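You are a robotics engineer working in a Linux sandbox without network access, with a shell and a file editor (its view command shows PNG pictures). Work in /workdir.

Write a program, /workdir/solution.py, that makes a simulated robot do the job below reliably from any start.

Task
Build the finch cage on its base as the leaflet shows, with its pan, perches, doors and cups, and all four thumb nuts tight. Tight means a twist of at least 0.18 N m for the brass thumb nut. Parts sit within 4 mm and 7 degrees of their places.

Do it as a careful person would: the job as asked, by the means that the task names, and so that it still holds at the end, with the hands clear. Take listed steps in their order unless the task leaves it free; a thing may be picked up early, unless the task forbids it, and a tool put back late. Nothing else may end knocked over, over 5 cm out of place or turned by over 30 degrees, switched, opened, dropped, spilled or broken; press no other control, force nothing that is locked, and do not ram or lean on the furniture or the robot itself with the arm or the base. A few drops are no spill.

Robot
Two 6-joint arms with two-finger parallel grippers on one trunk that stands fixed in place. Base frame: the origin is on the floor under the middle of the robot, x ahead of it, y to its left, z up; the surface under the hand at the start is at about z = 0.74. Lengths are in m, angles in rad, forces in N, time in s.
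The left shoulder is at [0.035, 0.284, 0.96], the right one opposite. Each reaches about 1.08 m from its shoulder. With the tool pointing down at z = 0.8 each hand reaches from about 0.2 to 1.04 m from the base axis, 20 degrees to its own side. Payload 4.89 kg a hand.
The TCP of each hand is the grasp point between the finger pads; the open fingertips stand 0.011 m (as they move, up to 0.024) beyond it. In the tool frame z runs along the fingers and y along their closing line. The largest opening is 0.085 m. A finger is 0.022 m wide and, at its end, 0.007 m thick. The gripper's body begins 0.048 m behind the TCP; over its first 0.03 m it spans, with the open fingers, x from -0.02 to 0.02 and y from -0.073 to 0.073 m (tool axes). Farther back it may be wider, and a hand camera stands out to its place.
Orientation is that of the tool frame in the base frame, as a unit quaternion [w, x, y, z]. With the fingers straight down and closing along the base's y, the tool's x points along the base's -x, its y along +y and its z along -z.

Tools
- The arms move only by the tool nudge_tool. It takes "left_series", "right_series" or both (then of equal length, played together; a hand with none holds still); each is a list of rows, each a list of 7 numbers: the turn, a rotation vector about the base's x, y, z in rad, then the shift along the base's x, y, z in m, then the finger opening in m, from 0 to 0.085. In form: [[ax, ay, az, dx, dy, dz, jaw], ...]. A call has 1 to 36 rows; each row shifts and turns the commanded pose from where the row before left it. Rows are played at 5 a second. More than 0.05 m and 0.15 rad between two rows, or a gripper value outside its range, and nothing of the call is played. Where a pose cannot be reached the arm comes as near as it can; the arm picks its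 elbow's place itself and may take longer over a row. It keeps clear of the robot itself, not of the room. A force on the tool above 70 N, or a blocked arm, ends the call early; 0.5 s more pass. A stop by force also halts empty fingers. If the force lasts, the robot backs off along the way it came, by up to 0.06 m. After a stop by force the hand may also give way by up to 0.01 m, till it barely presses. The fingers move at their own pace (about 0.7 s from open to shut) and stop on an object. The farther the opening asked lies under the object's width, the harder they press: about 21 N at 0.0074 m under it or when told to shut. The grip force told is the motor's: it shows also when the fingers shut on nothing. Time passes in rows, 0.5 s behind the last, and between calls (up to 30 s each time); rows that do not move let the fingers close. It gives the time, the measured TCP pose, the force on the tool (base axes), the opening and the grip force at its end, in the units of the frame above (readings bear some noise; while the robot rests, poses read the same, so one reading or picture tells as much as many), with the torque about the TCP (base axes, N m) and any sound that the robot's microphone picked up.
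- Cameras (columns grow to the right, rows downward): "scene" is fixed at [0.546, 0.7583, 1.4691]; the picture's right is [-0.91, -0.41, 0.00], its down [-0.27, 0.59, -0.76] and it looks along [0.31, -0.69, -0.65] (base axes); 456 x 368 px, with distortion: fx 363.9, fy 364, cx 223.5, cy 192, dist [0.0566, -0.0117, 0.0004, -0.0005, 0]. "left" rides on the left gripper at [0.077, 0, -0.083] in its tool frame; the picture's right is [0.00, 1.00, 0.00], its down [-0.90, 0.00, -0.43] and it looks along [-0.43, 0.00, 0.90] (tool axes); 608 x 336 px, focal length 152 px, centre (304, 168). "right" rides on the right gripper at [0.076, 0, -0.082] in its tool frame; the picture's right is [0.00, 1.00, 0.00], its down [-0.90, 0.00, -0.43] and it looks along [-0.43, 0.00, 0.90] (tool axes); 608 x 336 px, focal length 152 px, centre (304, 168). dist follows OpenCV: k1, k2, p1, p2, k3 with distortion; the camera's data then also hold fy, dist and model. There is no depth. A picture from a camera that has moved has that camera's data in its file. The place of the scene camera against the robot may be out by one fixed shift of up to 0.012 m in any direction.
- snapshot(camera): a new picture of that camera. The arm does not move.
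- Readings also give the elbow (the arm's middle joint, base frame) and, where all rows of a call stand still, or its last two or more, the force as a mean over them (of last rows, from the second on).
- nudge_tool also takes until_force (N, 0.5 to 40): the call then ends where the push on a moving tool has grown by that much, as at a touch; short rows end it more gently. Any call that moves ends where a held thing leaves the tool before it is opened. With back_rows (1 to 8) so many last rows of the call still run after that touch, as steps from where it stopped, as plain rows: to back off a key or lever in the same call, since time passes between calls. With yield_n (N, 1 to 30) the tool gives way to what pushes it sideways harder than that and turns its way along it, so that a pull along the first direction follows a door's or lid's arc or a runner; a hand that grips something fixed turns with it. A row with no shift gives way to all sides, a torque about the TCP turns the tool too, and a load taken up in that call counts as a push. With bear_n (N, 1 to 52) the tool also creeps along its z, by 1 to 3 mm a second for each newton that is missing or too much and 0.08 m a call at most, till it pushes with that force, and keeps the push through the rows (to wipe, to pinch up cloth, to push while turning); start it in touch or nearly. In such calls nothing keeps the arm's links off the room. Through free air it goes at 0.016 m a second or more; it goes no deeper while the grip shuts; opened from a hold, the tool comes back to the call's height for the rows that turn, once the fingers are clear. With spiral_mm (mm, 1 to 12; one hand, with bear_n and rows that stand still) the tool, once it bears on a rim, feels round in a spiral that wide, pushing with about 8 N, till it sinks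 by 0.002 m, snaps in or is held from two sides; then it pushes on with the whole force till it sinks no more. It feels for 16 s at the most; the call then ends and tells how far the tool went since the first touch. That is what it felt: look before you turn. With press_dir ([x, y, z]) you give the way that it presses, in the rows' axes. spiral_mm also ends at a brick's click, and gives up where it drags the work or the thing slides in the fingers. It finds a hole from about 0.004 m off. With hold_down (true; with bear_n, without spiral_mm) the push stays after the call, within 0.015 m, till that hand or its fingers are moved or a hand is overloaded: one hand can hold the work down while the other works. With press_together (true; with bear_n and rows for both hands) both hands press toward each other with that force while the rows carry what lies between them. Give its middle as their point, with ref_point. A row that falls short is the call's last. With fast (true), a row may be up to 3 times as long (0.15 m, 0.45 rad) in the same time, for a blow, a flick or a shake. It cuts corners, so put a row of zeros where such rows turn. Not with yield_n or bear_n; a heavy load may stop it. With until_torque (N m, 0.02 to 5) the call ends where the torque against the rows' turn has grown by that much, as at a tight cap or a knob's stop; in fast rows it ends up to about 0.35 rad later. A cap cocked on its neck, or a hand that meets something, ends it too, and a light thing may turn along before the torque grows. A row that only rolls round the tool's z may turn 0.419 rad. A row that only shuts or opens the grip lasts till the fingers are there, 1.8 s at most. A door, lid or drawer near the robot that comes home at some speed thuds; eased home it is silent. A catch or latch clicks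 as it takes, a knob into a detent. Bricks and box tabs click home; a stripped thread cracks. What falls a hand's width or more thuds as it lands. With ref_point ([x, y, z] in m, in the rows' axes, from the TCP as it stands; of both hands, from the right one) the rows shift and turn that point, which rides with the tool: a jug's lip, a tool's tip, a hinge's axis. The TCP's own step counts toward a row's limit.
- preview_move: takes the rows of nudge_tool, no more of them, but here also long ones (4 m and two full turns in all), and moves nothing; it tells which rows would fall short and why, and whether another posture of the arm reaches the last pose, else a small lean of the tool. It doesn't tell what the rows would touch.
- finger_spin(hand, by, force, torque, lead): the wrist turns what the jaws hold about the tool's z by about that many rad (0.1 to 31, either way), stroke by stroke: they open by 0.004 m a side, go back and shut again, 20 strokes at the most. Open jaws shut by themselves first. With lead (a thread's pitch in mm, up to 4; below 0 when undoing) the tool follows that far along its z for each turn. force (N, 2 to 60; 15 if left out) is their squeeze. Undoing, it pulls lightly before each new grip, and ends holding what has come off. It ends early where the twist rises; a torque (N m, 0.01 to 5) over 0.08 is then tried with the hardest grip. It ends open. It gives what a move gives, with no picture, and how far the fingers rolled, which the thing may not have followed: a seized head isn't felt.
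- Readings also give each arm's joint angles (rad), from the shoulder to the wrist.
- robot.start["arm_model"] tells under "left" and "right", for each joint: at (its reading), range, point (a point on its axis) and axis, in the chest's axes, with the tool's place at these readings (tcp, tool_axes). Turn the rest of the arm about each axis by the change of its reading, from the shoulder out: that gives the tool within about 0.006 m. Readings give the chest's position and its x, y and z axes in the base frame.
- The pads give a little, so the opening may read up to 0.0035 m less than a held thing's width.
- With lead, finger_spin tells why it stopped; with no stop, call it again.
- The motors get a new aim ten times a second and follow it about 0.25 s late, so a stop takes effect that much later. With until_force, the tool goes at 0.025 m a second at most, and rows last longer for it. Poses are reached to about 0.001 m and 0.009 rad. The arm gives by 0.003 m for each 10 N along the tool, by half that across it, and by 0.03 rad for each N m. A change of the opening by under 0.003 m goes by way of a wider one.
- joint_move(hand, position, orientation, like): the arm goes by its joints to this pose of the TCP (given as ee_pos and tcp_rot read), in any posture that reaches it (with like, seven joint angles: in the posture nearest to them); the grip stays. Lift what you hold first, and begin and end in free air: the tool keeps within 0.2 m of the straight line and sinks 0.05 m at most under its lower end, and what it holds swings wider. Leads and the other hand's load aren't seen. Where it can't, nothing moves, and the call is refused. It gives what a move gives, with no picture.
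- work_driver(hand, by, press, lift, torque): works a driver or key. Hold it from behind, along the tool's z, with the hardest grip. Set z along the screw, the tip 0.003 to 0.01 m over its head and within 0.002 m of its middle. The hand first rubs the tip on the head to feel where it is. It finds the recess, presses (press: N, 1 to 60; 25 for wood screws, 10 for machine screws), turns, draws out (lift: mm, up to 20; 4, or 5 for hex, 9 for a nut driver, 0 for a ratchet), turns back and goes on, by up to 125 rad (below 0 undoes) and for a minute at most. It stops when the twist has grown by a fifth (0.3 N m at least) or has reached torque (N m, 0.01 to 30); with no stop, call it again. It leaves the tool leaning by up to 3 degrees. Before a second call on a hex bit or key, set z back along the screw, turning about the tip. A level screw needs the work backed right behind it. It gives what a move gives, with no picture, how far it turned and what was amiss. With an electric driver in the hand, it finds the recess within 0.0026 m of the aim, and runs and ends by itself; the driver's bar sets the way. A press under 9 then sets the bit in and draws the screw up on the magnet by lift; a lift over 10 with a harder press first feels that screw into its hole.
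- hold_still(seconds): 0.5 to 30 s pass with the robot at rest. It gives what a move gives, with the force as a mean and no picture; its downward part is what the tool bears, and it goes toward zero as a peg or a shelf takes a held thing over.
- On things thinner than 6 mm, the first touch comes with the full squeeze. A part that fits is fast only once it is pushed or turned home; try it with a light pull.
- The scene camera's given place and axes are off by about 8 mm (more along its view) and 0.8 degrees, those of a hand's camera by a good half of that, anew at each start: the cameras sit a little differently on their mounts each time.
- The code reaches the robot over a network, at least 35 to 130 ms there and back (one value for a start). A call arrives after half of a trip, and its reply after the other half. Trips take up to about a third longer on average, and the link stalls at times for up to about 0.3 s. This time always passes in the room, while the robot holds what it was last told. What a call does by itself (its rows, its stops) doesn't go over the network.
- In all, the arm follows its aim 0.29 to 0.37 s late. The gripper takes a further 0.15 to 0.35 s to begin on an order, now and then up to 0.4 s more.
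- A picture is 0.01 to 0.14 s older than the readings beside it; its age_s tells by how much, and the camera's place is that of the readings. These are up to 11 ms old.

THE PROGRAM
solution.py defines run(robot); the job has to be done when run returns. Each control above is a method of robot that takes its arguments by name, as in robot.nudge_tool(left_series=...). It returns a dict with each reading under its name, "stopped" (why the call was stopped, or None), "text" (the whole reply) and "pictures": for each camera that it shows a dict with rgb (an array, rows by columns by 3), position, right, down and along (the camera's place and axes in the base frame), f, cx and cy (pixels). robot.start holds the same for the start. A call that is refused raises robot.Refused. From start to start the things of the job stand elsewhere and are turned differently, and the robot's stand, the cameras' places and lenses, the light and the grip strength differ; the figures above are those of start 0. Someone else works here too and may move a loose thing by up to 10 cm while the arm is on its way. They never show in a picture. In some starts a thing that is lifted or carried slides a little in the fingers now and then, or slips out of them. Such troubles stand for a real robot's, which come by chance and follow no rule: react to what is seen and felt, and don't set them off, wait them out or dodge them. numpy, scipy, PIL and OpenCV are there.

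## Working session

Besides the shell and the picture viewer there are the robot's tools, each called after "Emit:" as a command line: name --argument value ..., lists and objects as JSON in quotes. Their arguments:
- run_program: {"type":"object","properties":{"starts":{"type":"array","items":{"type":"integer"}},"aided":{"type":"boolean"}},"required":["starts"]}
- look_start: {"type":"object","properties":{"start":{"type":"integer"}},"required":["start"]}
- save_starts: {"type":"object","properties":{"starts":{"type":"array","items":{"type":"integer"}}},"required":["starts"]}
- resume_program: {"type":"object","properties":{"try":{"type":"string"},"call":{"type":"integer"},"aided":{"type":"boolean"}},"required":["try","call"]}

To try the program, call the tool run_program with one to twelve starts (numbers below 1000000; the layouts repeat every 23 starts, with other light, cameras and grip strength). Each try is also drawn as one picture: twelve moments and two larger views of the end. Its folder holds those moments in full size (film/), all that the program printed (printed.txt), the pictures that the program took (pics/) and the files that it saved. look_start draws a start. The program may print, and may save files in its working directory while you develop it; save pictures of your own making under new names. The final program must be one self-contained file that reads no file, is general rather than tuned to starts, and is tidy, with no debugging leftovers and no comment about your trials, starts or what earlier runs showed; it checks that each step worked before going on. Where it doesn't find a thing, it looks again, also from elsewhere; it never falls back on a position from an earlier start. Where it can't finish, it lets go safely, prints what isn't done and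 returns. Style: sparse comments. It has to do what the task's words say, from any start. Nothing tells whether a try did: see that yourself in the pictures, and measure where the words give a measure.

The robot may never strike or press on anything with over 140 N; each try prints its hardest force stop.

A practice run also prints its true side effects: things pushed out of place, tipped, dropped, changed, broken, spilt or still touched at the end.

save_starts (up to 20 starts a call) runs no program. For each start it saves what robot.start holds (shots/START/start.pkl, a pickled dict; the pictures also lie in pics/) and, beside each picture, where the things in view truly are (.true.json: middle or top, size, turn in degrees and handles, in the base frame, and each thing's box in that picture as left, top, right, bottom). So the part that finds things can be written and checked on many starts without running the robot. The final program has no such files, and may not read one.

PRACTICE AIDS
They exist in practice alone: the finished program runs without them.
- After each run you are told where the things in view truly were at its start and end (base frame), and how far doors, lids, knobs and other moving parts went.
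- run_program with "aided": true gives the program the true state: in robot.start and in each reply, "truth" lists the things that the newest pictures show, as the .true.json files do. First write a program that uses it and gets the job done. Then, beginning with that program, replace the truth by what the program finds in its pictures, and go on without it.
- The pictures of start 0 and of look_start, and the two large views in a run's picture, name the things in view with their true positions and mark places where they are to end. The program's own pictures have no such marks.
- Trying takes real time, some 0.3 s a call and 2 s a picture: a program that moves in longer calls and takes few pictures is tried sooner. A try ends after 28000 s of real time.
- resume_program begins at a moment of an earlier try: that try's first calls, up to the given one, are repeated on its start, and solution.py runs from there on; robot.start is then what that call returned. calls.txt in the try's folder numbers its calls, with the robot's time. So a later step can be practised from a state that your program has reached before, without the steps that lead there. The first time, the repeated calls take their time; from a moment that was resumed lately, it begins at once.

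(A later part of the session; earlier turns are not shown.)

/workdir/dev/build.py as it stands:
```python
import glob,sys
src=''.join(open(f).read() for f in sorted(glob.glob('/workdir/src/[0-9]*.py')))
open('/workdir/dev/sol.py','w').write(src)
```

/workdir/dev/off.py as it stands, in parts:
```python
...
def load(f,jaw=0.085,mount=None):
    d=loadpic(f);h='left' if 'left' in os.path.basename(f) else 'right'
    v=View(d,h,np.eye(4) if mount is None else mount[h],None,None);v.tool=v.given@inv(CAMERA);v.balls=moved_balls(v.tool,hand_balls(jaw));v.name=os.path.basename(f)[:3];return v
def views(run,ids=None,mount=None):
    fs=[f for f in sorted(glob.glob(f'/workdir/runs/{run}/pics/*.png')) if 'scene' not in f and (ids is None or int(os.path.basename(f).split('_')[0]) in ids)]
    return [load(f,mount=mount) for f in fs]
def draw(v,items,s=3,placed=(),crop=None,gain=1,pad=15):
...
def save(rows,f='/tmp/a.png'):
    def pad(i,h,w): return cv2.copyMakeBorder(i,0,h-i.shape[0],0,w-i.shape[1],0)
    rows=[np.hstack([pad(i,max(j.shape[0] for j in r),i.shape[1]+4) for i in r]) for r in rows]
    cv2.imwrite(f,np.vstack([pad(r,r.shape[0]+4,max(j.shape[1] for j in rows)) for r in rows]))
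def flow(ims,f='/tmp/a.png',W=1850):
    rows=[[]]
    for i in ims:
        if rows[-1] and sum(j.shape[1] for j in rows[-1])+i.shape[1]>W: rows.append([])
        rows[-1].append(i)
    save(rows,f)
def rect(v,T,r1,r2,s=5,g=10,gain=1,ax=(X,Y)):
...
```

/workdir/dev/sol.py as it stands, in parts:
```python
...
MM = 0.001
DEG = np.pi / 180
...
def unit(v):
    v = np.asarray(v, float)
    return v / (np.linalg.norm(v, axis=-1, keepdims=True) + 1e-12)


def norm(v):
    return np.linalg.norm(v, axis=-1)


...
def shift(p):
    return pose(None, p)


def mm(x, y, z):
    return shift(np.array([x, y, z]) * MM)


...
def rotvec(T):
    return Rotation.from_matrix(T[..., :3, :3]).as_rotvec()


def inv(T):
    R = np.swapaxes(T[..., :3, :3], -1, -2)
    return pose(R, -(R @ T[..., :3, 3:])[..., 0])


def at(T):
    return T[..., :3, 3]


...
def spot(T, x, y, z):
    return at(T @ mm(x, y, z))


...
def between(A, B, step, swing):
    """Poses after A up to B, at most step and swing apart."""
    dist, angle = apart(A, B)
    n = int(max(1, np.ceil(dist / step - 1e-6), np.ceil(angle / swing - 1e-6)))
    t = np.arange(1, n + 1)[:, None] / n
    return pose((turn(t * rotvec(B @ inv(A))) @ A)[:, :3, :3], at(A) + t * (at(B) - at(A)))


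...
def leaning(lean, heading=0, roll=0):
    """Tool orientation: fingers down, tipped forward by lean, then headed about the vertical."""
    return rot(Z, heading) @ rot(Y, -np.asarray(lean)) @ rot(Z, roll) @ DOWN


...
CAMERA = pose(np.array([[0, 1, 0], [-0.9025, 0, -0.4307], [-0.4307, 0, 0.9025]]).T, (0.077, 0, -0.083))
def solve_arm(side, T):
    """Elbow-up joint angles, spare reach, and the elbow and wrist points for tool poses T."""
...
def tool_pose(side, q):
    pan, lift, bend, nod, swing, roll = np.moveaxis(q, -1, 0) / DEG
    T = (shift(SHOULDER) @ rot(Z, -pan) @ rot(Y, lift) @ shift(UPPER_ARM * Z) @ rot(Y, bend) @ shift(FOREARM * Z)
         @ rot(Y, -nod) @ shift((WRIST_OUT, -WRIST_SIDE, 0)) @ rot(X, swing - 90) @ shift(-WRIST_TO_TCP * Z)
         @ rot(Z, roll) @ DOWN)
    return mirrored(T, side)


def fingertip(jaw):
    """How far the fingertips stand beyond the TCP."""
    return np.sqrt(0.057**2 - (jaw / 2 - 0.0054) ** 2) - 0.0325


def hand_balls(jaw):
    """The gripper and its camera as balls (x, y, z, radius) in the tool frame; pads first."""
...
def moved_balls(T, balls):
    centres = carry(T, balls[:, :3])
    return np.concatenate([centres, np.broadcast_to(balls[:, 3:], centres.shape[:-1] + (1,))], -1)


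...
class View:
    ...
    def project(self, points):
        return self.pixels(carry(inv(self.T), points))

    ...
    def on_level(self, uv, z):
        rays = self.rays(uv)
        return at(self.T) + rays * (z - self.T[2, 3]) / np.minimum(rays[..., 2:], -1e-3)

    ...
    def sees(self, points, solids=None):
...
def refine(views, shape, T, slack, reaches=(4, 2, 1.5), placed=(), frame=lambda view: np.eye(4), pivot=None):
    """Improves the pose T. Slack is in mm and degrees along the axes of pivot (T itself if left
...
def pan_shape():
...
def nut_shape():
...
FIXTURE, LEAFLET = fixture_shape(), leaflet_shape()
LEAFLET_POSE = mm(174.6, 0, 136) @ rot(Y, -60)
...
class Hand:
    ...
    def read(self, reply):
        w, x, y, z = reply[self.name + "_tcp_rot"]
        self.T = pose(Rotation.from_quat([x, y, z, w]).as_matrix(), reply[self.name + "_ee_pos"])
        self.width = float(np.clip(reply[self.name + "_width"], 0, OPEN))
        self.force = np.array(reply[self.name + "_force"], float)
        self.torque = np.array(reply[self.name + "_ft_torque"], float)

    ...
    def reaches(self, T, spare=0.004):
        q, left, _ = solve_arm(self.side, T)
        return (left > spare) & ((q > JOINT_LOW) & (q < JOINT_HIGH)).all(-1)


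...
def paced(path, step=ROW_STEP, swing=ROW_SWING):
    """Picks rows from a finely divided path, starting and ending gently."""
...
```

```bash
cd /workdir; cat runs/009_start18/log.txt; cat > /tmp/t.py <<'E'
import sys; sys.path.insert(0,'/workdir/dev')
from off import *
o=pickle.load(open('/workdir/runs/009_start18/e.pkl','rb'))
for k in ('1x0.2','1x3','uf 1x3'): print(k); print(o[k].T)
V=[v for v in views('009_start18') if v.hand=='left'][1:]
C=mm(860,100,752)
T,a=refine(V[:1],FIXTURE,C,(8,8,8,1,1,1),(10,8,6,4,3,2,1.5));print(a)
for v in V:
    U,a=refine([v],FIXTURE,T,(3,3,3,.001,.001,.001),(3,2,1.5));print((at(v.T)-at(V[0].T))*1e3,(at(U)-at(T))*1e3,round(a,2))
E
python3 /tmp/t.py
```

```text
1x0.2 mean [1.04 0.33 0.44] sd [0.43 0.44 0.65] step [0.7  0.61 0.52] 14.4
1x0.02 mean [0.6  0.8  0.58] sd [0.   0.   0.03] step [0.   0.   0.04] 25.3
1x3 mean [-0.27  0.3  -0.07] sd [0.54 0.39 0.79] step [0.67 0.43 0.55] 36.5
1x30 mean [-0.56  0.76 -1.26] sd [0.94 0.79 1.13] step [0.76 0.88 1.27] 47.4
10x0.5 mean [0.18 0.39 0.15] sd [0.59 0.35 0.58] step [1.02 0.53 0.79] 79.9
10x0.05 mean [-0.07  0.1   0.28] sd [0.32 0.41 0.5 ] step [0.42 0.71 0.63] 112.3
rot mean [ 0.03  0.05 -0.4 ] sd [0.32 0.43 0.3 ] step [0.23 0.4  0.42] 123.2
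uf 1x3 mean [-0.34  0.32 -0.88] sd [0.55 0.26 0.63] step [0.29 0.41 0.54] 134.1
uf 1x30 mean [ 0.61  0.19 -2.01] sd [0.86 0.78 1.78] step [0.93 1.03 1.3 ] 156.9
fast 1x3 mean [ 0.01  0.97 -0.09] sd [0.57 0.6  0.41] step [0.58 0.6  0.43] 167.8
yield 1x3 mean [ 0.78  0.64 -0.1 ] sd [0.1  0.11 0.2 ] step [0.15 0.16 0.26] 178.7
1x0.2
[[ 0.9  1.6  0.2  1.5  1.4  1.4  0.7  1.4  1.3  0.9  0.6  0.6]
 [ 0.1  0.9  0.8  0.3  0.4  0.4 -0.4  0.2  0.2 -0.5  0.8  0.8]
 [ 1.8  1.1  0.6  0.8  0.6  0.8 -0.5 -0.2 -0.4 -0.2  0.3  0.6]]
1x3
[[-0.7 -1.  -1.1 -0.1  0.2 -1.   0.4  0.6  0.  -0.1 -0.2 -0.2]
 [ 0.7  0.5  0.6 -0.1 -0.   0.7  0.8  0.8 -0.2 -0.1 -0.1 -0. ]
 [-0.2  0.5  0.9  0.7  0.6  0.7  0.2 -0.4 -1.3 -1.3 -1.2 -0.1]]
uf 1x3
[[ 0.2  0.   0.   0.1  0.2  0.1  0.1 -0.6 -0.8 -1.1 -1.4 -0.9]
 [ 0.2  0.3  0.2  0.1  0.2  0.4  0.2  0.8  0.5  0.6 -0.2  0.6]
 [-1.5 -1.7 -1.4 -0.8 -0.5 -0.6 -0.5 -0.7 -1.6 -1.5 -0.2  0.4]]
0.8384504535763652
[0. 0. 0.] [-0.    0.01  0.01] 0.84
[ 0.7  0.6 -1.2] [ 0.23 -0.11 -0.3 ] 0.83
[-0.9  0.2 -1.2] [-0.15 -0.33 -0.1 ] 0.83
[ 0.3 -0.1 -1.2] [ 0.02 -0.15 -0.07] 0.83
[ 0.3 -0.1 -1.2] [ 0.05 -0.15 -0.08] 0.83
[ 0.3 -0.1 -1.3] [ 0.07 -0.15 -0.18] 0.83
[-0.3 -0.9 -2.3] [-0.03 -0.04 -0.15] 0.81
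[ 0.4 -0.1 -2.3] [ 0.14 -0.11 -0.15] 0.84
[ 0.4 -0.1 -2.3] [ 0.15 -0.13 -0.15] 0.83
[-0.4 -0.9 -2.3] [-0.15 -0.08 -0.18] 0.81
[-0.6  0.4 -1.3] [ 0.03 -0.16 -0.11] 0.83
[-0.6  0.4 -1.3] [ 0.01 -0.1  -0.1 ] 0.84
```

```bash
cd /workdir
cat > /tmp/t.py <<'E'
import sys; sys.path.insert(0,'/workdir/dev')
from off import *
M=pickle.load(open('/workdir/dev/mounts.pkl','rb'))['005_start2']
V=views('005_start2',mount=M)
C=mm(860,-50,752)
# views best facing the slot
P=spot(C,-83,0,15)
S=sorted([v for v in V if v.sees(P[None])[0] and v.T[0,3]<P[0]-0.03],key=lambda v:-abs(unit(P-at(v.T))[0])/norm(P-at(v.T)))
print([v.name for v in S[:4]])
save([[rect(v,C@mm(-83,0,0),(-125,125),(-12,42),s=7,g=5,gain=1.5,ax=(-Y,Z))] for v in S[:2]]+[[draw(v,[(pan_shape(),C@mm(-216.6,0,0))],s=2,crop=(90,0,520,230),gain=1.3) for v in S[:2]]])
E
python3 /tmp/t.py
```

```text
['093', '091', '089', '038']
```

View /tmp/a.png

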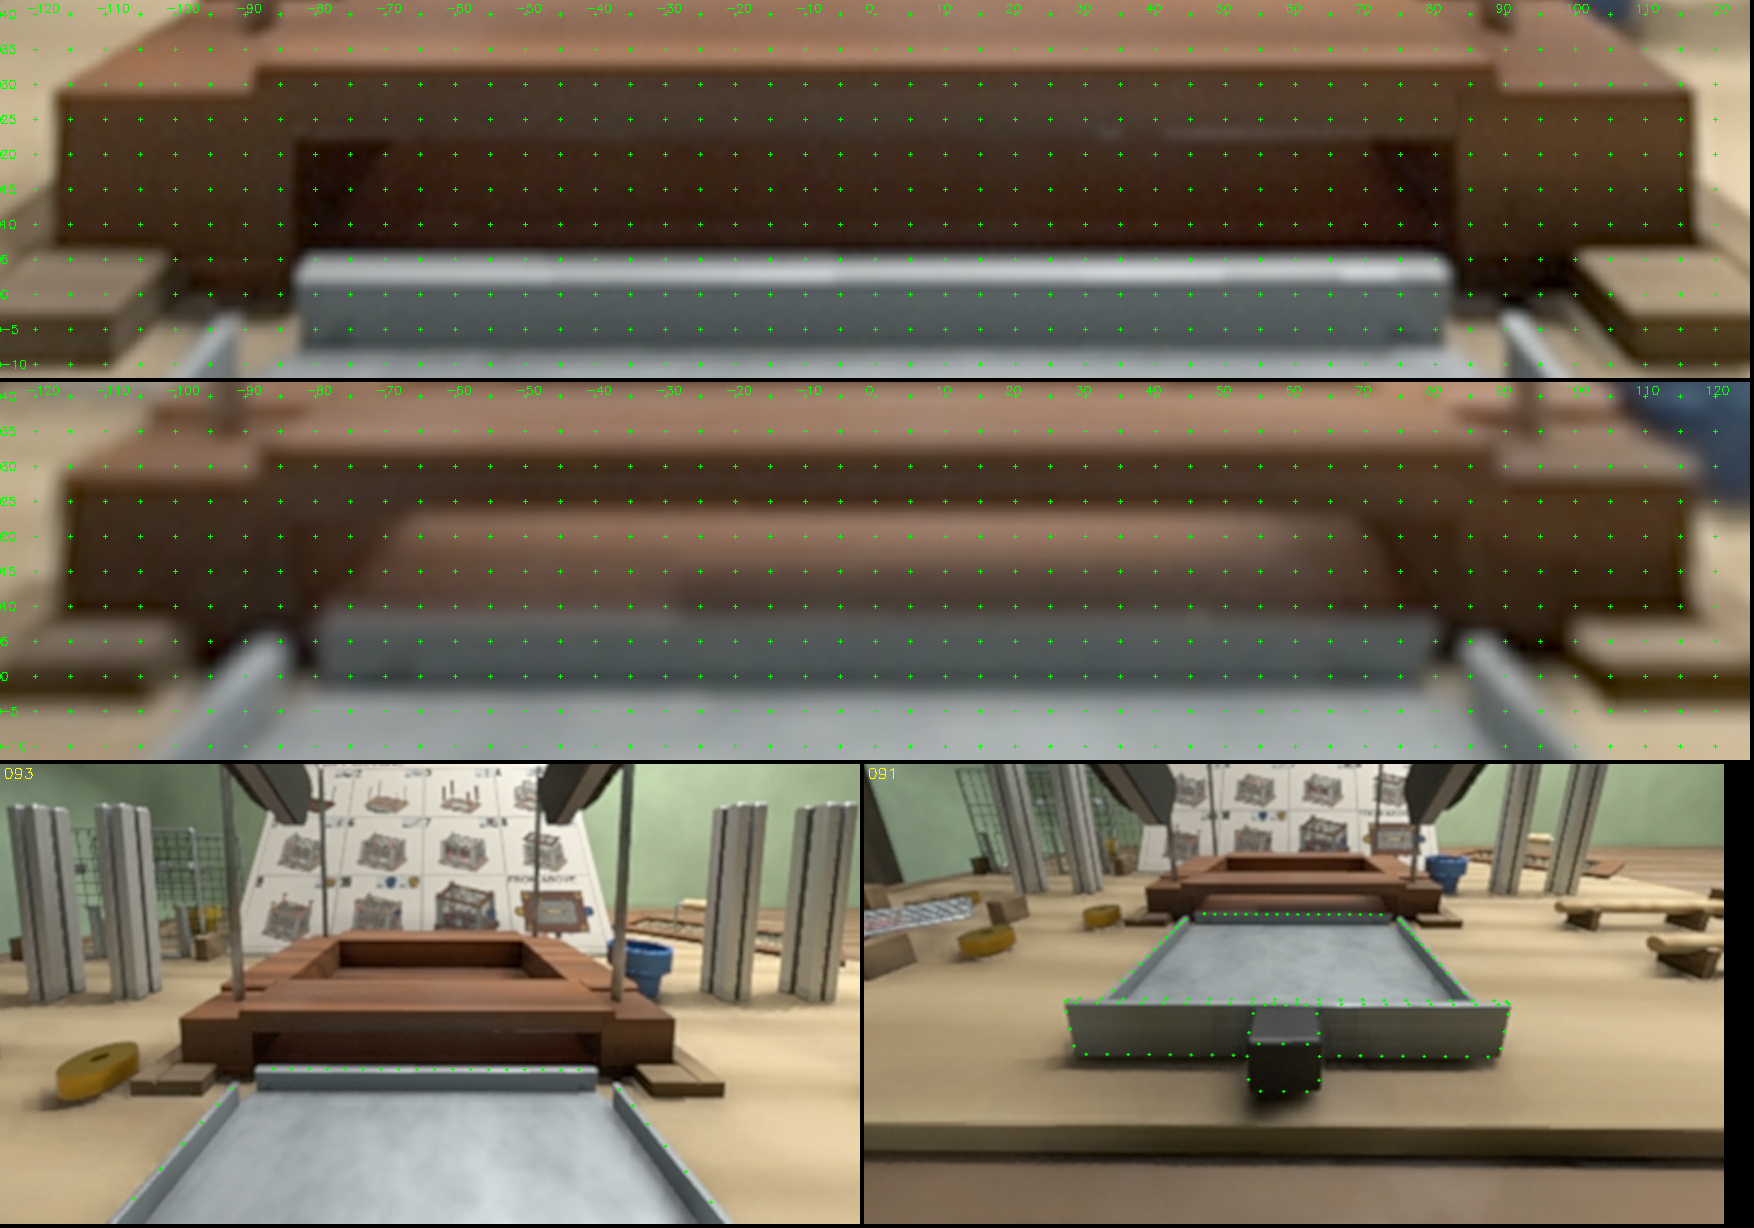

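```bash
cd /workdir; cat > /tmp/t.py <<'E'
import sys; sys.path.insert(0,'/workdir/dev')
from off import *
M=pickle.load(open('/workdir/dev/mounts.pkl','rb'))['005_start2']
V=views('005_start2',mount=M)
C=mm(860,-50,752)
S=[v for v in V if v.name in('089','038')]
L=C@LEAFLET_POSE
out=[]
V2=V+views('004_start2',mount=M)
for (a,b) in ((60,50),(-110,-50),(-110,-150)):
    P=spot(L,a,b,0)
    v=min([v for v in V2 if v.sees(np.array([spot(L,a+i,b+j,0) for i in (-30,30) for j in(-35,35)])).all() and (P-at(v.T))@v.T[:3,2]>0],key=lambda v:norm(P-at(v.T)))
    out.append(rect(v,L,(-b-55,-b+55),(a-45,a+45),s=5,g=1000,ax=(-Y,X)))
save([[rect(v,C@mm(-83,0,0),(-125,125),(-12,42),s=7,g=5,gain=1.8,ax=(-Y,Z))] for v in S[:2]]+[out])
E
python3 /tmp/t.py
```

```text
(no output)
```

View /tmp/a.png

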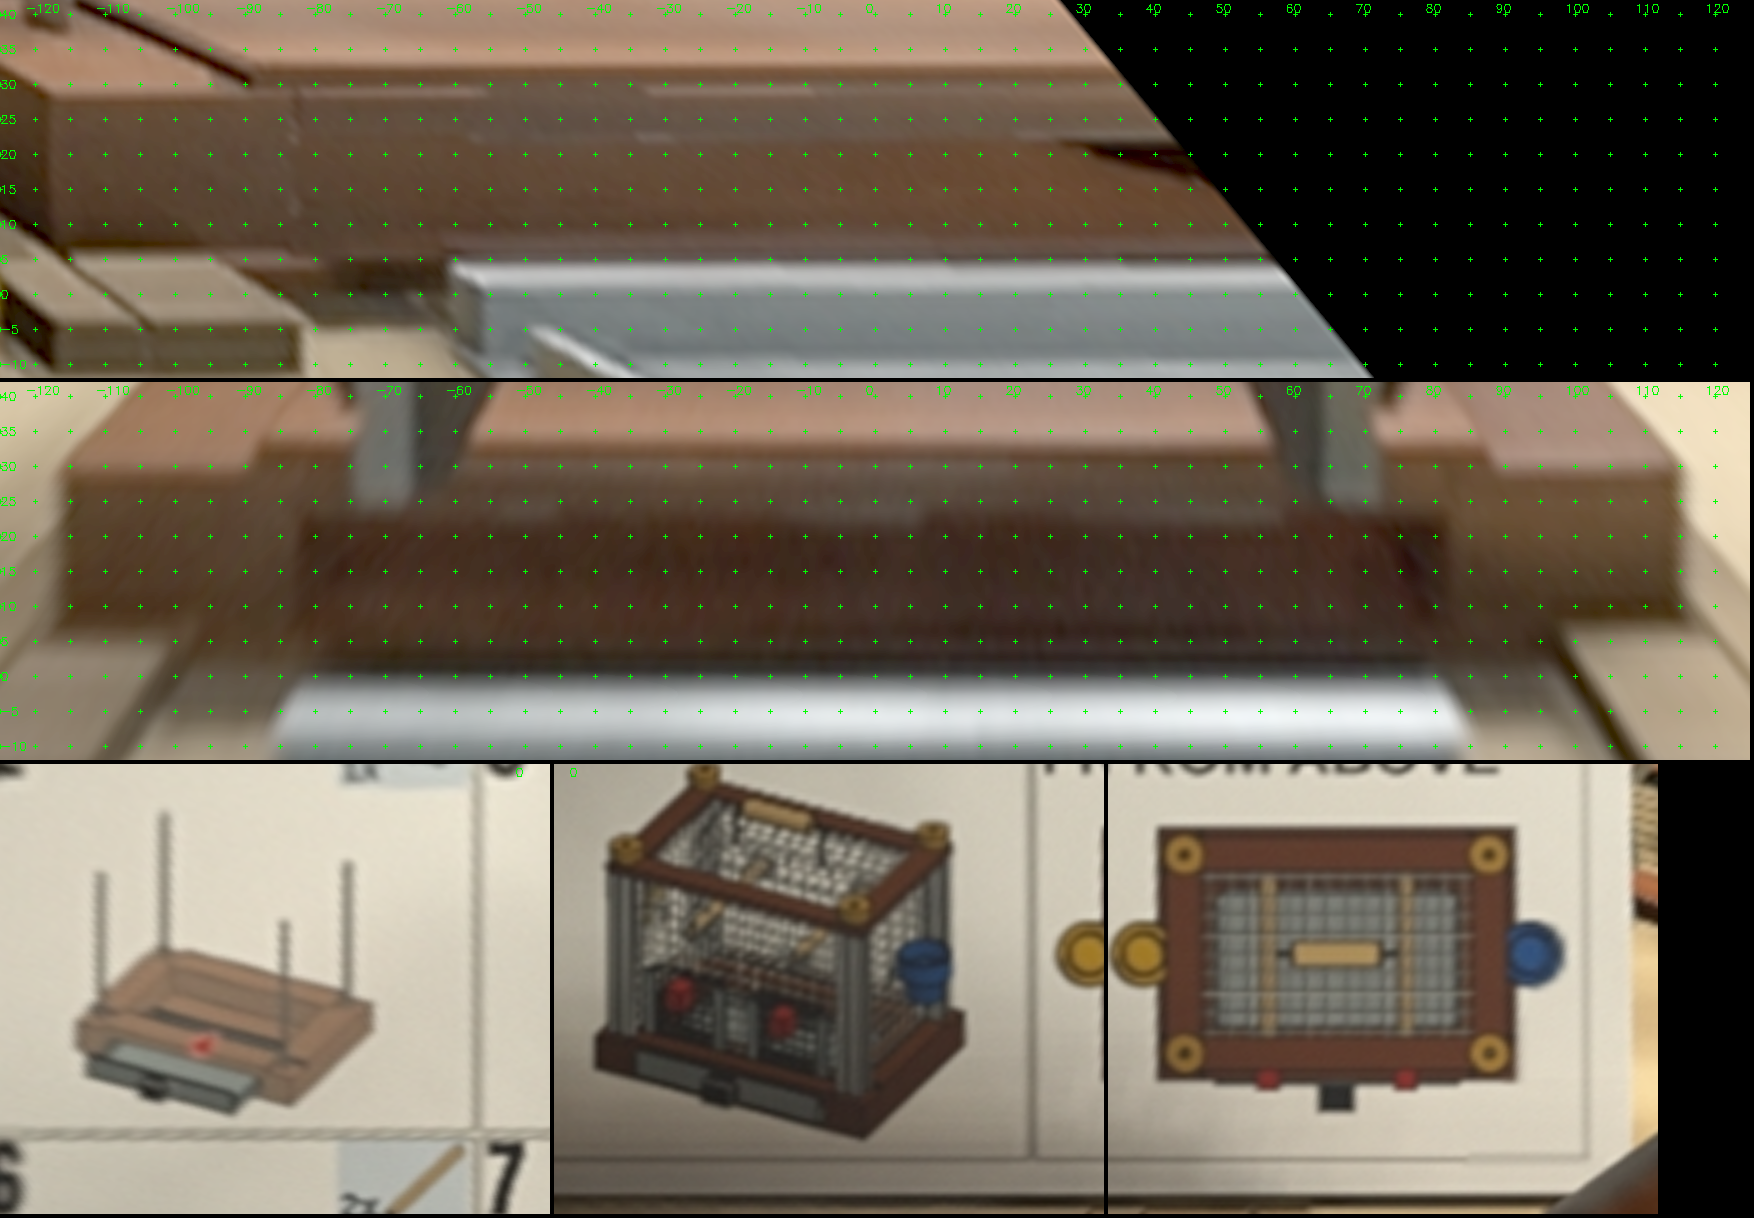

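```bash
cd /workdir; cat > dev/kit.py <<'E'
# scripted-test helpers (development only)
import sys; sys.path.insert(0,'/workdir/dev')
from sol0 import *
np.set_printoptions(precision=1,suppress=True,linewidth=200)
class K(Rig):
    def __init__(s,robot,C):
        super().__init__(robot); s.C=C; s.f=open('log.txt','w'); s.n=0
        for h in s.hands: h.jaw=h.width if robot.start[h.name+'_gripper_force']<3 else 0
    def call(s,name,h,tag='',**kw):
        s.n+=1
        try: rep=getattr(s.robot,name)(**kw)
        except s.robot.Refused as e: s.log('REFUSED',e); raise
        for k in s.hands: k.read(rep)
        extra=[l for l in rep['text'].split('\n') if not any(l.startswith(p) for p in ('left_','right_','chest','time_s','left joints','right joints'))]
        s.log(s.n,f"{rep['time_s']}s",h.name[0],tag,at(inv(s.C)@h.T)*1e3,'e',(at(h.T)-at(s.goal))*1e3,rotvec(h.T@inv(s.goal))*1e3,'F',h.force,'M',h.torque*100,f"w={h.width*1e3:.1f}/{rep[h.name+'_gripper_force']}",rep['stopped'] or '',*extra)
        return rep
    def log(s,*a): print(*a,file=s.f,flush=True)
    def rows(s,h,path,tag='',jaw=None,**kw):
        if jaw is not None: h.jaw=jaw*MM
        path=np.array([h.T,*path]); s.goal=path[-1]
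        if not h.reaches(path,0.001).all(): s.log('UNREACH',solve_arm(h.side,path)[1].min())
        R=np.c_[rotvec(path[1:]@inv(path[:-1])),np.diff(at(path),axis=0),np.full(len(path)-1,h.jaw)]
        for r in np.array_split(R,-(-len(R)//36)):
            rep=s.call('nudge_tool',h,tag,**{h.name+'_series':r.tolist()},**kw)
            if rep['stopped']: break
        return rep
    def go(s,h,T,tag='go',**kw):
        T=s.C@T
        return s.rows(h,paced(tool_pose(h.side,np.linspace(solve_arm(h.side,h.T)[0],solve_arm(h.side,T)[0],30))),tag,**kw)
    def line(s,h,T,tag='line',step=30,swing=.12,**kw):
        return s.rows(h,between(h.T,s.C@T,step*MM,swing),tag,**kw)
    def here(s,h): return inv(s.C)@h.T
    def by(s,h,x,y,z,tag='by',**kw): return s.line(h,mm(x,y,z)@s.here(h),tag,**kw)
    def grip(s,h,w): return s.rows(h,[h.T],'jaw',jaw=w)
    def pic(s,*hs):
        for h in hs or s.hands: s.n+=1; s.robot.snapshot(camera=h.name)
    def look(s,h,eye,target,**kw):
        d=unit(np.array(target,float)-eye); T=mm(*eye)@leaning(np.arccos(-d[2])/DEG-10,np.arctan2(d[1],d[0])/DEG)@shift(-at(CAMERA)); s.go(h,T,'look',**kw)
def tip(x,y,z,*a,w=20): return mm(x,y,z)@leaning(*a)@shift(-fingertip(w*MM)*Z)
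E
cp dev/sol.py dev/sol0.py
cat > solution.py <<'E'
import sys; sys.path.insert(0,'/workdir/dev')
from kit import *
def run(robot):
    k=K(robot,mm(860,-50,752)); L,R=k.hands
    k.look(L,(-270,200,130),(-150,0,10))
    G=tip(-231.5,0,2.5,0)
    k.go(R,mm(0,0,50)@G,jaw=40); k.line(R,G,step=12,yield_n=10); k.grip(R,0); k.pic()
    k.by(R,0,0,8.5,yield_n=10); k.pic()
    k.by(R,134,0,0,step=10,yield_n=3,until_force=8); k.pic()
    k.by(R,0,0,-5,yield_n=10,until_force=3); k.grip(R,35); k.by(R,-30,0,100); k.pic()
    k.go(R,mm(-200,-250,280)@leaning(30)); k.go(L,mm(-200,250,280)@leaning(30))
    for h,y,x,opt in ((R,225,65,dict(yield_n=2,until_force=5)),(L,225,65,dict(until_force=5)),(R,287,-65,dict(yield_n=30,until_force=5)),(L,287,-65,dict(yield_n=2,until_force=5))):
        s=h.side; g=mm(0,0,95)@leaning(45)@mm(0,0,-8)
        k.go(h,mm(-45,s*y,50)@g,jaw=40); k.line(h,mm(5,s*y,0)@g,step=12,yield_n=10); k.grip(h,0)
        k.by(h,0,0,200); k.look(h.other,(x-100,-s*80,280),(x,s*100,200))
        k.go(h,mm(x,s*100,205)@g); k.line(h,mm(x,s*100,193)@g,step=10,yield_n=10); k.pic()
        rep=k.by(h,0,0,-20,step=5,**opt)
        if rep['stopped']:
            k.pic(); k.rows(h,[h.T]*2,'spiral',bear_n=4,spiral_mm=4,press_dir=[0,0,-1]); k.pic()
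        z=at(k.here(h)@inv(g))[2]/MM
        k.by(h,0,0,36-z,step=15,yield_n=3); k.by(h,0,0,-12,step=3,yield_n=3,until_force=4); k.grip(h,40); k.by(h,-50,0,50); k.pic(h)
        k.go(h,mm(-200,s*250,280)@leaning(30)); k.go(h.other,mm(-200,-s*250,280)@leaning(30))
E
cat > /tmp/t.py <<'E'
import sys; sys.path.insert(0,'/workdir/dev')
from off import *
M=pickle.load(open('/workdir/dev/mounts.pkl','rb'))['005_start2']
V=views('005_start2',mount=M)
C=mm(860,-50,752)
v=[v for v in V if v.name=='091'][0]
for u in ((986,940),(1102,916)):
    uv=np.array([520-(u[0]-864)/2,230-(u[1]-764)/2]); p=v.on_level(uv,.760); T=shift(p-.008*Z)
    near=sorted([w for w in V if w.sees(p[None])[0]],key=lambda w:norm(at(w.T)-p))[:6]
    T,a=refine(near,nut_shape(),T,(5,5,.3,1,1,.01),(8,6,4,3,2,1.5));print(at(inv(C)@T)*1e3,a)
flow([draw(w,[(nut_shape(),T)],s=8,crop='auto',pad=6) for w in near]+[draw(w,[],s=8,crop=(*(w.project(at(T)[None])[0]-22),*(w.project(at(T)[None])[0]+22))) for w in near])
E
python3 /tmp/t.py
```

```text
[-136.43  194.19    0.24] 0.7690507850200708
[-89.17 149.73   0.15] 0.7734906014206261
```

Emit:
run_program --starts '[2]' --aided true

```text
start 2: the program ran to its end; ended at 132 s after 87 calls; force stops 0; side effects: none; picture: runs/010_start2/film.png
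truly, at the start (base frame, m): zinc sand pan middle [0.695, -0.05, 0.763], turned -90.0 degrees; grooved post middle [0.865, 0.175, 0.824], turned -90.0 degrees; grooved post middle [0.865, -0.275, 0.824], turned -90.0 degrees; grooved post middle [0.865, 0.237, 0.824], turned -90.0 degrees; grooved post middle [0.865, -0.337, 0.824], turned -90.0 degrees; cage front middle [0.953, 0.283, 0.821], turned -90.0 degrees; cage back middle [1.021, 0.283, 0.821], turned 90.0 degrees; ringed cage end middle [0.73, 0.342, 0.82], turned -180.0 degrees; yellow seed cup middle [1.071, 0.281, 0.771], turned 76.0 degrees; sliding mesh door middle [0.733, 0.204, 0.763], turned -132.0 degrees; wooden perch middle [0.704, -0.315, 0.769], turned 0.0 degrees; ringed cage end middle [0.778, -0.568, 0.758], turned -4.0 degrees; blue water cup middle [0.875, -0.215, 0.771], turned -131.0 degrees; sliding mesh door middle [0.779, 0.389, 0.757], turned 10.0 degrees; wooden perch middle [0.769, -0.315, 0.769], turned 0.0 degrees; cage roof middle [1.062, -0.44, 0.776], turned -141.0 degrees
truly, at the end (base frame, m): zinc sand pan middle [0.829, -0.05, 0.769], turned -90.0 degrees; grooved post middle [0.926, 0.05, 0.854], turned -94.0 degrees; grooved post middle [0.925, -0.149, 0.854], turned -91.0 degrees; grooved post middle [0.796, 0.05, 0.854], turned -90.0 degrees; grooved post middle [0.795, -0.149, 0.854], turned -90.0 degrees; cage front middle [0.953, 0.283, 0.821], turned -90.0 degrees; cage back middle [1.021, 0.283, 0.821], turned 90.0 degrees; ringed cage end middle [0.73, 0.342, 0.82], turned -180.0 degrees; yellow seed cup middle [1.071, 0.281, 0.771], turned 76.0 degrees; sliding mesh door middle [0.733, 0.204, 0.763], turned -132.0 degrees; wooden perch middle [0.704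, -0.315, 0.769], turned 0.0 degrees; ringed cage end middle [0.778, -0.568, 0.758], turned -4.0 degrees; blue water cup middle [0.875, -0.215, 0.771], turned -131.0 degrees; sliding mesh door middle [0.779, 0.389, 0.757], turned 10.0 degrees; wooden perch middle [0.769, -0.315, 0.769], turned 0.0 degrees; cage roof middle [1.062, -0.44, 0.776], turned -141.0 degrees
```

```bash
cd /workdir; cat runs/010_start2/log.txt | sed 's/  */ /g; s/\[ /[/g; s/ \]/]/g' | grep -v " go \| look "
```

```text
3 7.4s r line [-231.4 0.2 27.2] e [0.1 0.2 0.4] [0. 0. 0.] F [-0.9 0. -0.2] M [3. -2. -1.] w=40.1/0.1 
4 8.7s r jaw [-231.4 0.1 27.] e [0. -0.1 -0.2] [0. 0. 0.] F [-0.8 -0.9 -0.9] M [3. 0. -3.] w=24.0/24.2 
7 9.9s r by [-231.6 0. 35.] e [-0.2 -0.1 -0.5] [0. 2. 0.] F [0.7 0. -0.3] M [2. 5. -2.] w=24.0/23.8 
10 16.1s r by [-97.1 -0.2 35.6] e [0.5 -0.2 0.6] [0. 0. 0.] F [-1.1 -0.1 -1.1] M [1. 11. 6.] w=24.0/23.5 
13 17.4s r by [-97.4 -0.4 33.1] e [-0.3 -0.2 2.5] [0. 0. 0.] F [-0.4 0.3 1.2] M [2. 6. 2.] w=24.0/23.8 stopped in row 1 (right hand): the force on the tool changed by as much as was asked; the commanded pose now lies on the row's line, as far along as the tool got stopped in row 1 (right hand): the force on the tool changed by as much as was asked; the commanded pose now lies on the row's line, as far along as the tool got
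14 18.8s r jaw [-97.4 -0.4 33.1] e [0. 0. 0.] [0. 0. 0.] F [-0.1 0. 0.5] M [2. -4. 0.] w=35.2/0.1 
15 20.3s r by [-127.3 -0.4 132.3] e [0.1 0. -0.8] [0. -2. 0.] F [0.5 0.4 0.4] M [1. -3. -1.] w=35.2/0.1 
21 29.2s r line [-1. -224.9 100.4] e [-0.3 0.1 -0.3] [-4.9 1.4 6.6] F [0.1 -0.6 0.1] M [0. -3. 2.] w=40.2/0.1 
22 30.8s r jaw [-1.1 -224.9 100.4] e [-0.1 0. 0.] [0. 0. 0.] F [0.1 -0.1 0.5] M [5. 1. 0.] w=20.1/23.8 
23 32.9s r by [-0.7 -225.2 299.4] e [0.4 -0.3 -1.] [0. 0. 0.] F [-0.3 0.8 0.] M [0. -1. 0.] w=20.1/24.1 
26 38.7s r line [59.2 -99.5 294.1] e [-0.1 0.5 0.4] [3.4 -2.3 -2.9] F [-0.7 -1. -1.3] M [-2. -1. 3.] w=20.1/23.7 
29 40.4s r by [59.3 -99.8 274.2] e [0.1 -0.3 0.1] [0. 0. 0.] F [-0.2 0.1 -0.5] M [2. 2. 0.] w=20.1/24.5 
30 43.2s r by [61.7 -99.8 174.3] e [2.4 0. 37.7] [5.7 129.7 2.5] F [-11.2 -1.8 39.] M [-19. 448. 3.] w=20.1/24.1 
31 44.1s r by [62.2 -100.1 172.6] e [0.5 -0.3 10.3] [-1.2 15.2 -2.5] F [-1.7 -0.8 2.2] M [6. 59. 4.] w=20.1/24.5 stopped in row 2 (right hand): the force on the tool changed by as much as was asked; the commanded pose now lies on the row's line, as far along as the tool got stopped in row 2 (right hand): the force on the tool changed by as much as was asked; the commanded pose now lies on the row's line, as far along as the tool got
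32 45.4s r jaw [62.8 -100. 173.3] e [0.6 0.1 0.7] [-1.3 -6.3 3.8] F [2.1 -1. 2.3] M [2. 17. 7.] w=40.6/0.1 
33 46.8s r by [12.4 -99.5 221.5] e [-0.4 0.5 -1.8] [-3.2 -8.9 -3.2] F [0. 0.1 -1.9] M [-14. -8. -1.] w=40.6/0.1 
38 55.9s l line [-0.2 225.1 100.2] e [0.5 0.1 -0.5] [-5.2 -3.1 2.2] F [0.1 0.1 -0.8] M [-3. 3. 0.] w=40.4/0.0 
39 57.2s l jaw [-0.2 225.1 100.] e [0. 0. -0.2] [0. 0. 0.] F [-0.5 0.7 -0.4] M [2. 2. 2.] w=20.1/23.3 
40 59.3s l by [-0.3 225.4 300.8] e [-0.1 0.3 0.8] [0. 0. 0.] F [-0.2 0.3 -1.8] M [-2. 5. -3.] w=20.1/24.0 
43 65.1s l line [59.9 100. 292.7] e [0.6 0. -1.] [-2.9 1.4 -3.4] F [-0.6 -0.9 0.] M [2. -2. 3.] w=20.1/23.7 
46 66.9s l by [60.1 99.9 272.9] e [0.2 -0.1 0.2] [-1.8 0. -0.8] F [-0.6 0.5 -0.4] M [-2. -1. -1.] w=20.1/23.7 
47 69.6s l by [64. 100.2 166.4] e [3.9 0.3 29.7] [-21.6 176.7 31.7] F [-11.9 -1.5 37.9] M [59. 352. -36.] w=20.1/24.0 
48 70.5s l by [64.8 100.9 164.2] e [0.8 0.7 9.8] [5.5 14.7 1.6] F [2.1 0.2 1.7] M [12. 32. 3.] w=20.1/23.8 stopped in row 2 (left hand): the force on the tool changed by as much as was asked; the commanded pose now lies on the row's line, as far along as the tool got stopped in row 2 (left hand): the force on the tool changed by as much as was asked; the commanded pose now lies on the row's line, as far along as the tool got
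49 72.1s l jaw [65.6 100.4 165.6] e [0.8 -0.5 1.4] [-8.1 -10.3 -0.3] F [0. 1.7 1.4] M [-4. 14. -3.] w=40.4/0.0 
50 73.4s l by [14.3 100.7 215.3] e [-1.3 0.3 -0.3] [0.7 -4.4 -1.8] F [1. 1.1 0.2] M [0. 0. -1.] w=40.4/0.0 
55 82.2s r line [0.1 -287.4 101.1] e [0.8 -0.4 0.4] [-1.8 -0.5 -0.8] F [-0.1 -0.6 0.4] M [3. -2. 1.] w=40.6/0.1 
56 83.8s r jaw [0. -287.4 101.] e [-0.1 0. -0.1] [0. 0. 0.] F [0.8 -0.1 0.5] M [-3. 1. 2.] w=20.0/23.5 
57 85.9s r by [0. -288. 300.7] e [0. -0.6 -0.3] [0. 0. 0.] F [-0.9 -0.5 -0.3] M [0. 1. -1.] w=20.0/23.9 
60 91.7s r line [-70.8 -100. 293.2] e [-0.1 0. -0.5] [-1.1 -3.1 -2.6] F [0.5 1.2 -1.1] M [1. 3. 2.] w=20.0/23.9 
63 93.5s r by [-70.5 -99.9 273.3] e [0.3 0.1 0.1] [0. 0. 0.] F [0.2 0.3 -1.] M [3. -1. 1.] w=20.0/24.3 
64 96.2s r by [-65.4 -102.7 138.5] e [5.1 -2.8 1.9] [38. 100.6 -23.3] F [-8.1 5.5 2.] M [-23. -6. 3.] w=20.0/23.6 
65 97.3s r by [-65.8 -101.3 134.3] e [-0.4 1.4 7.8] [-9.5 2.6 3.] F [-0.4 4.2 -2.9] M [-41. -2. 5.] w=20.0/23.5 stopped in row 3 (right hand): the force on the tool changed by as much as was asked; the commanded pose now lies on the row's line, as far along as the tool got stopped in row 3 (right hand): the force on the tool changed by as much as was asked; the commanded pose now lies on the row's line, as far along as the tool got
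66 99.5s r jaw [-66.5 -100.8 133.6] e [-0.7 0.5 -0.7] [-8.9 -4.3 1.] F [0.5 -0.8 -0.2] M [0. 0. -2.] w=40.3/0.1 
67 100.9s r by [-115.1 -102.5 185.7] e [1.4 -1.7 2.1] [19.7 4.2 -1.4] F [0.5 -0.4 -0.3] M [-2. -1. 1.] w=40.3/0.0 
72 109.5s l line [-1. 287.4 100.3] e [-0.3 0.4 -0.4] [0.3 -0.5 4.5] F [-0.5 0.2 -1.1] M [2. -2. -4.] w=40.4/0.0 
73 110.8s l jaw [-1. 287.5 100.3] e [0. 0.1 0.] [0. 0. 0.] F [-1.1 0.8 1.6] M [-2. 0. -2.] w=20.3/23.5 
74 113.0s l by [-1.1 286.6 299.8] e [-0.1 -0.9 -0.5] [0. 0. 0.] F [-0.7 -0.6 -1.1] M [2. 0. 1.] w=20.3/23.8 
77 119.0s l line [-70.6 99.9 293.4] e [0.1 -0.1 -0.3] [0.4 -0.5 -6.3] F [1. -0.2 -0.9] M [2. -2. -3.] w=20.3/23.3 
80 120.8s l by [-70.8 100. 273.8] e [-0.2 0.1 0.4] [-0.8 0. 1.8] F [0.1 -0.3 -0.9] M [-4. 6. -2.] w=20.3/24.3 
81 123.5s l by [-67.4 101.1 138.2] e [3.4 1.1 1.5] [-26.2 100.7 32.3] F [-6.3 -5.4 1.9] M [36. -1. -1.] w=20.3/24.0 
82 125.0s l by [-67.9 101.1 130.2] e [-0.5 0. 4.] [3.7 2. 1.3] F [-2.2 -0.2 -1.2] M [10. 6. -1.] w=20.3/23.7 stopped in row 4 (left hand): the force on the tool changed by as much as was asked; the commanded pose now lies on the row's line, as far along as the tool got stopped in row 4 (left hand): the force on the tool changed by as much as was asked; the commanded pose now lies on the row's line, as far along as the tool got
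83 126.3s l jaw [-68.1 100.9 131.1] e [-0.2 -0.2 0.9] [0. 0. 0.] F [-0.2 0. -0.1] M [1. 1. 0.] w=40.5/0.1 
84 127.7s l by [-118.2 100.3 181.4] e [-0.1 -0.6 0.3] [0. -1.9 0.] F [-0.5 0.1 0.] M [1. -4. -2.] w=40.5/0.1 
```

```bash
cd /workdir; ls runs/010_start2/pics | grep png | tr '\n' ' '; cat > /tmp/t.py <<'E'
import sys; sys.path.insert(0,'/workdir/dev')
from off import *
M=pickle.load(open('/workdir/dev/mounts.pkl','rb'))['005_start2']
V=views('010_start2',mount=M)[2:]
def balls(v,w,jaw,s=3):
    im=cv2.resize(v.rgb[...,::-1],None,fx=s,fy=s,interpolation=cv2.INTER_CUBIC);im=(255*(im/255.)**(1/1.6)).astype(np.uint8)
    B=moved_balls(w.tool,hand_balls(jaw)); m=np.zeros(im.shape[:2],np.uint8)
    for b in B:
        d=b[:3]-at(v.T); u=unit(np.cross(d,[.3,.2,1])); t=np.cross(unit(d),u); a=np.linspace(0,6.3,30)[:,None]
        P=b[:3]+b[3]*(np.cos(a)*u+np.sin(a)*t)
        if ((P-at(v.T))@v.T[:3,2]).min()>0.01: cv2.fillPoly(m,[((v.project(P)+.5)*s).astype(np.int32)],255)
    im[cv2.Canny(m,50,100)>0]=(0,255,0)
    return im[::-1,::-1]
save([[balls(V[4],V[5],.024,2)[:,100:1100],balls(V[8],V[9],.020,2)[:,150:1000]],[draw(V[9],[],s=2,crop=(100,0,500,300)),draw(V[5],[],s=2,crop=(100,0,500,300))]])
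E
python3 /tmp/t.py
```

```text
000_left.png 000_right.png 000_scene.png 006_left.png 007_right.png 009_left.png 010_right.png 013_left.png 014_right.png 018_left.png 019_right.png 032_left.png 033_right.png 040_right.png 053_left.png 054_right.png 061_left.png 074_left.png 075_right.png 082_right.png 095_left.png 096_right.png 103_left.png 
```

View /tmp/a.png

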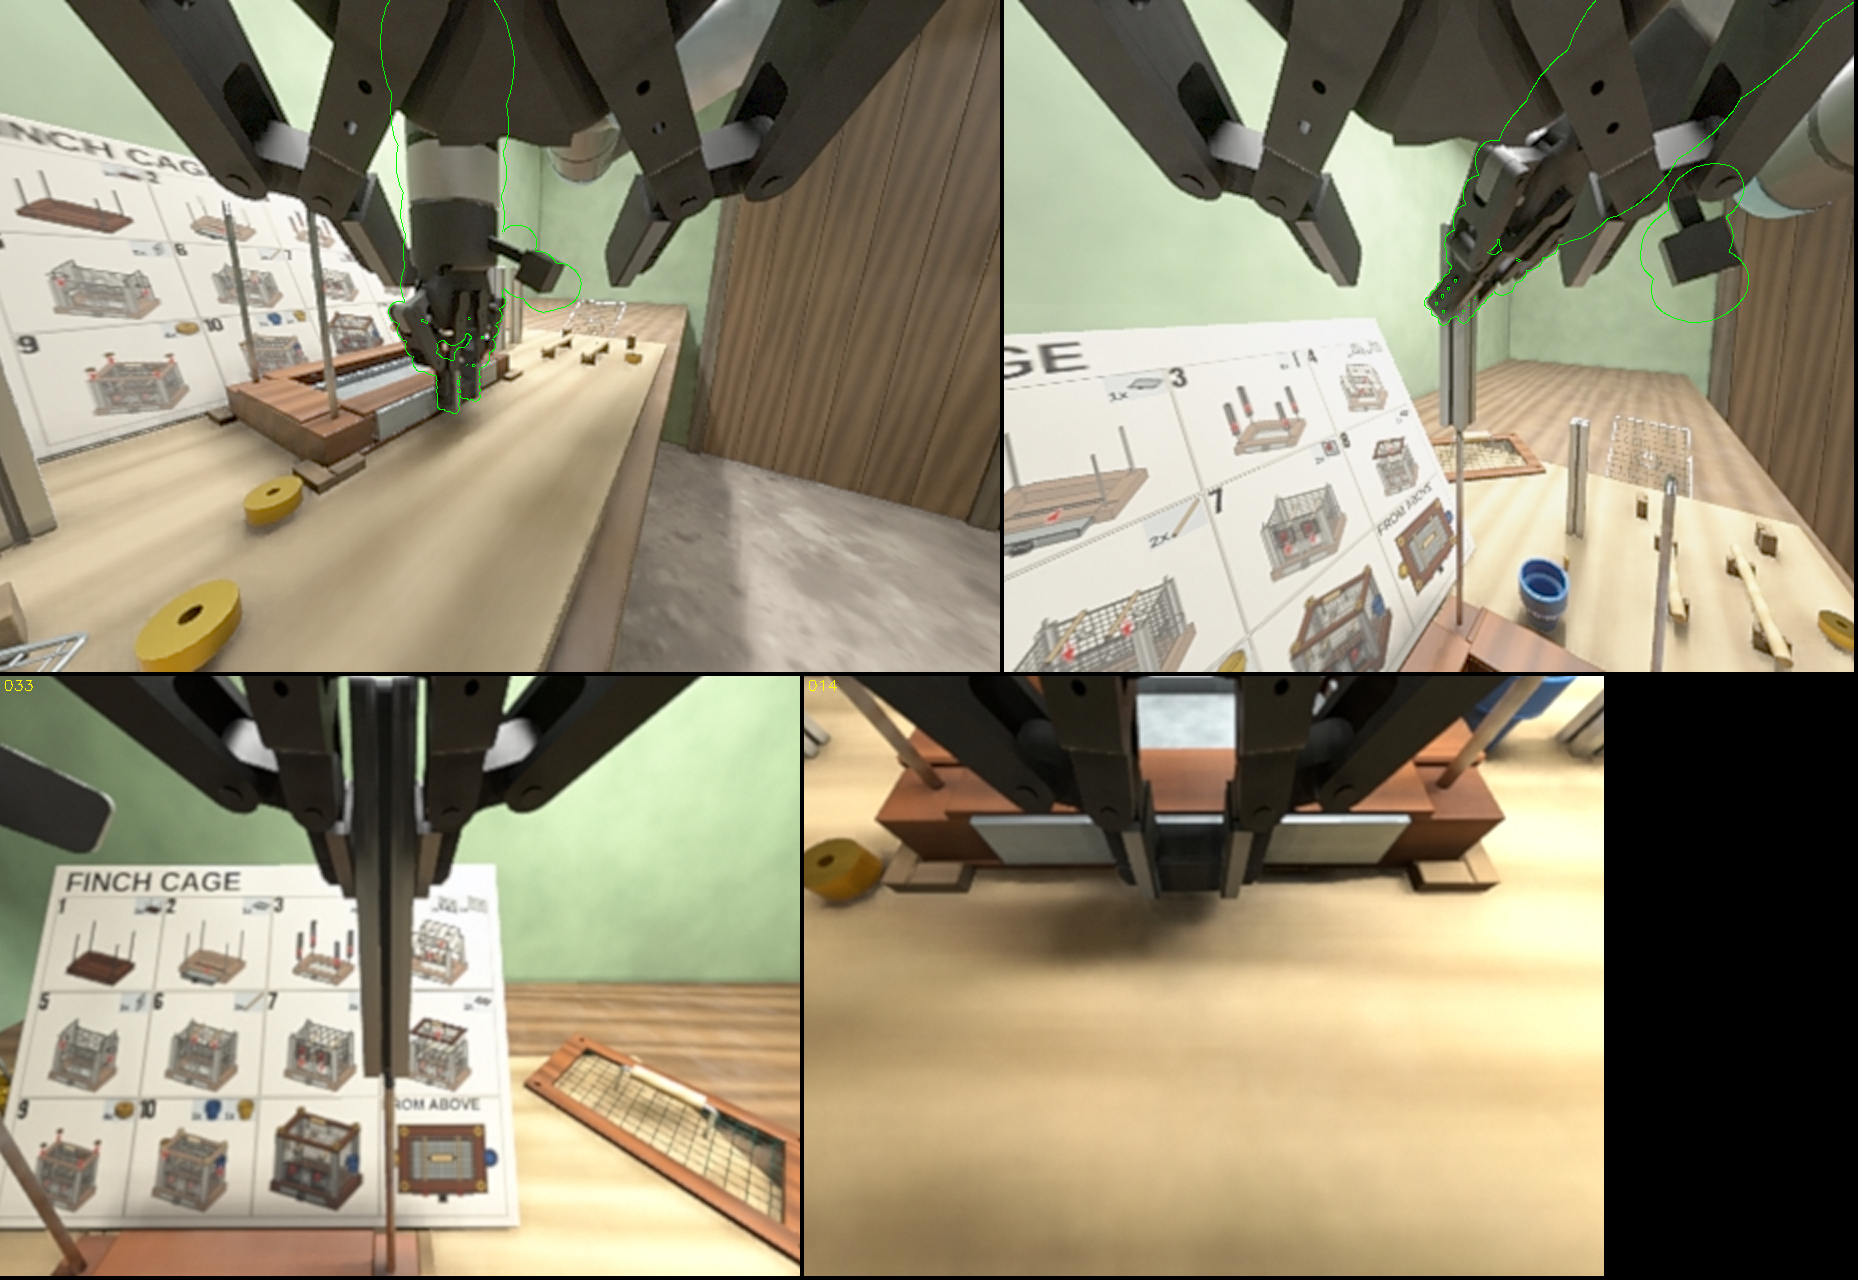

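```bash
cd /workdir
sed -i "s/rep\['stopped'\] or '',\*extra/*[e[:150].replace('the force on the tool changed by as much as was asked; the commanded pose now lies on the row','F')[:170] for e in extra]/" dev/kit.py
cat > solution.py <<'E'
import sys; sys.path.insert(0,'/workdir/dev')
from kit import *
def run(robot):
    k=K(robot,mm(860,-50,752)); L,R=k.hands
    def corner(x,z,lean,w): return mm(x,0,z)@leaning(lean)@mm(11,0,-fingertip(w*MM)/MM)
    for name,P,F,g,jaw in (('back',mm(169.5,333,0)@rot(Y,-2.6),mm(65,0,33),mm(0,44.5,0)@corner(-3,97,33,20),40),('front',mm(95,333,0)@rot(Y,-3),mm(-65,0,33),corner(-2.5,42,40,38),55)):
        h=L
        k.look(R,(60,60,200),(130,333,80))
        k.go(h,mm(-40,0,75)@P@g,jaw=jaw); k.line(h,mm(-12,0,12)@P@g,until_force=3); k.line(h,P@g,step=4,until_force=2); k.pic(); k.grip(h,0); k.pic()
        k.by(h,0,0,40,until_force=6); k.look(R,(-100,-200,260),(60,0,200)); k.line(h,mm(80,333,205)@g); k.pic()
        k.look(R,(at(F)[0]/MM-50,-200,260),(at(F)[0]/MM,0,170))
        k.go(h,mm(0,0,170)@F@g); k.line(h,mm(0,0,146)@F@g,step=6,until_force=3); k.pic()
        rep=k.by(h,0,0,-152,step=10,until_force=4); k.pic()
        k.grip(h,jaw); k.by(h,-25,0,25); k.by(h,0,0,120); k.pic()
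E
```

```text
(no output)
```

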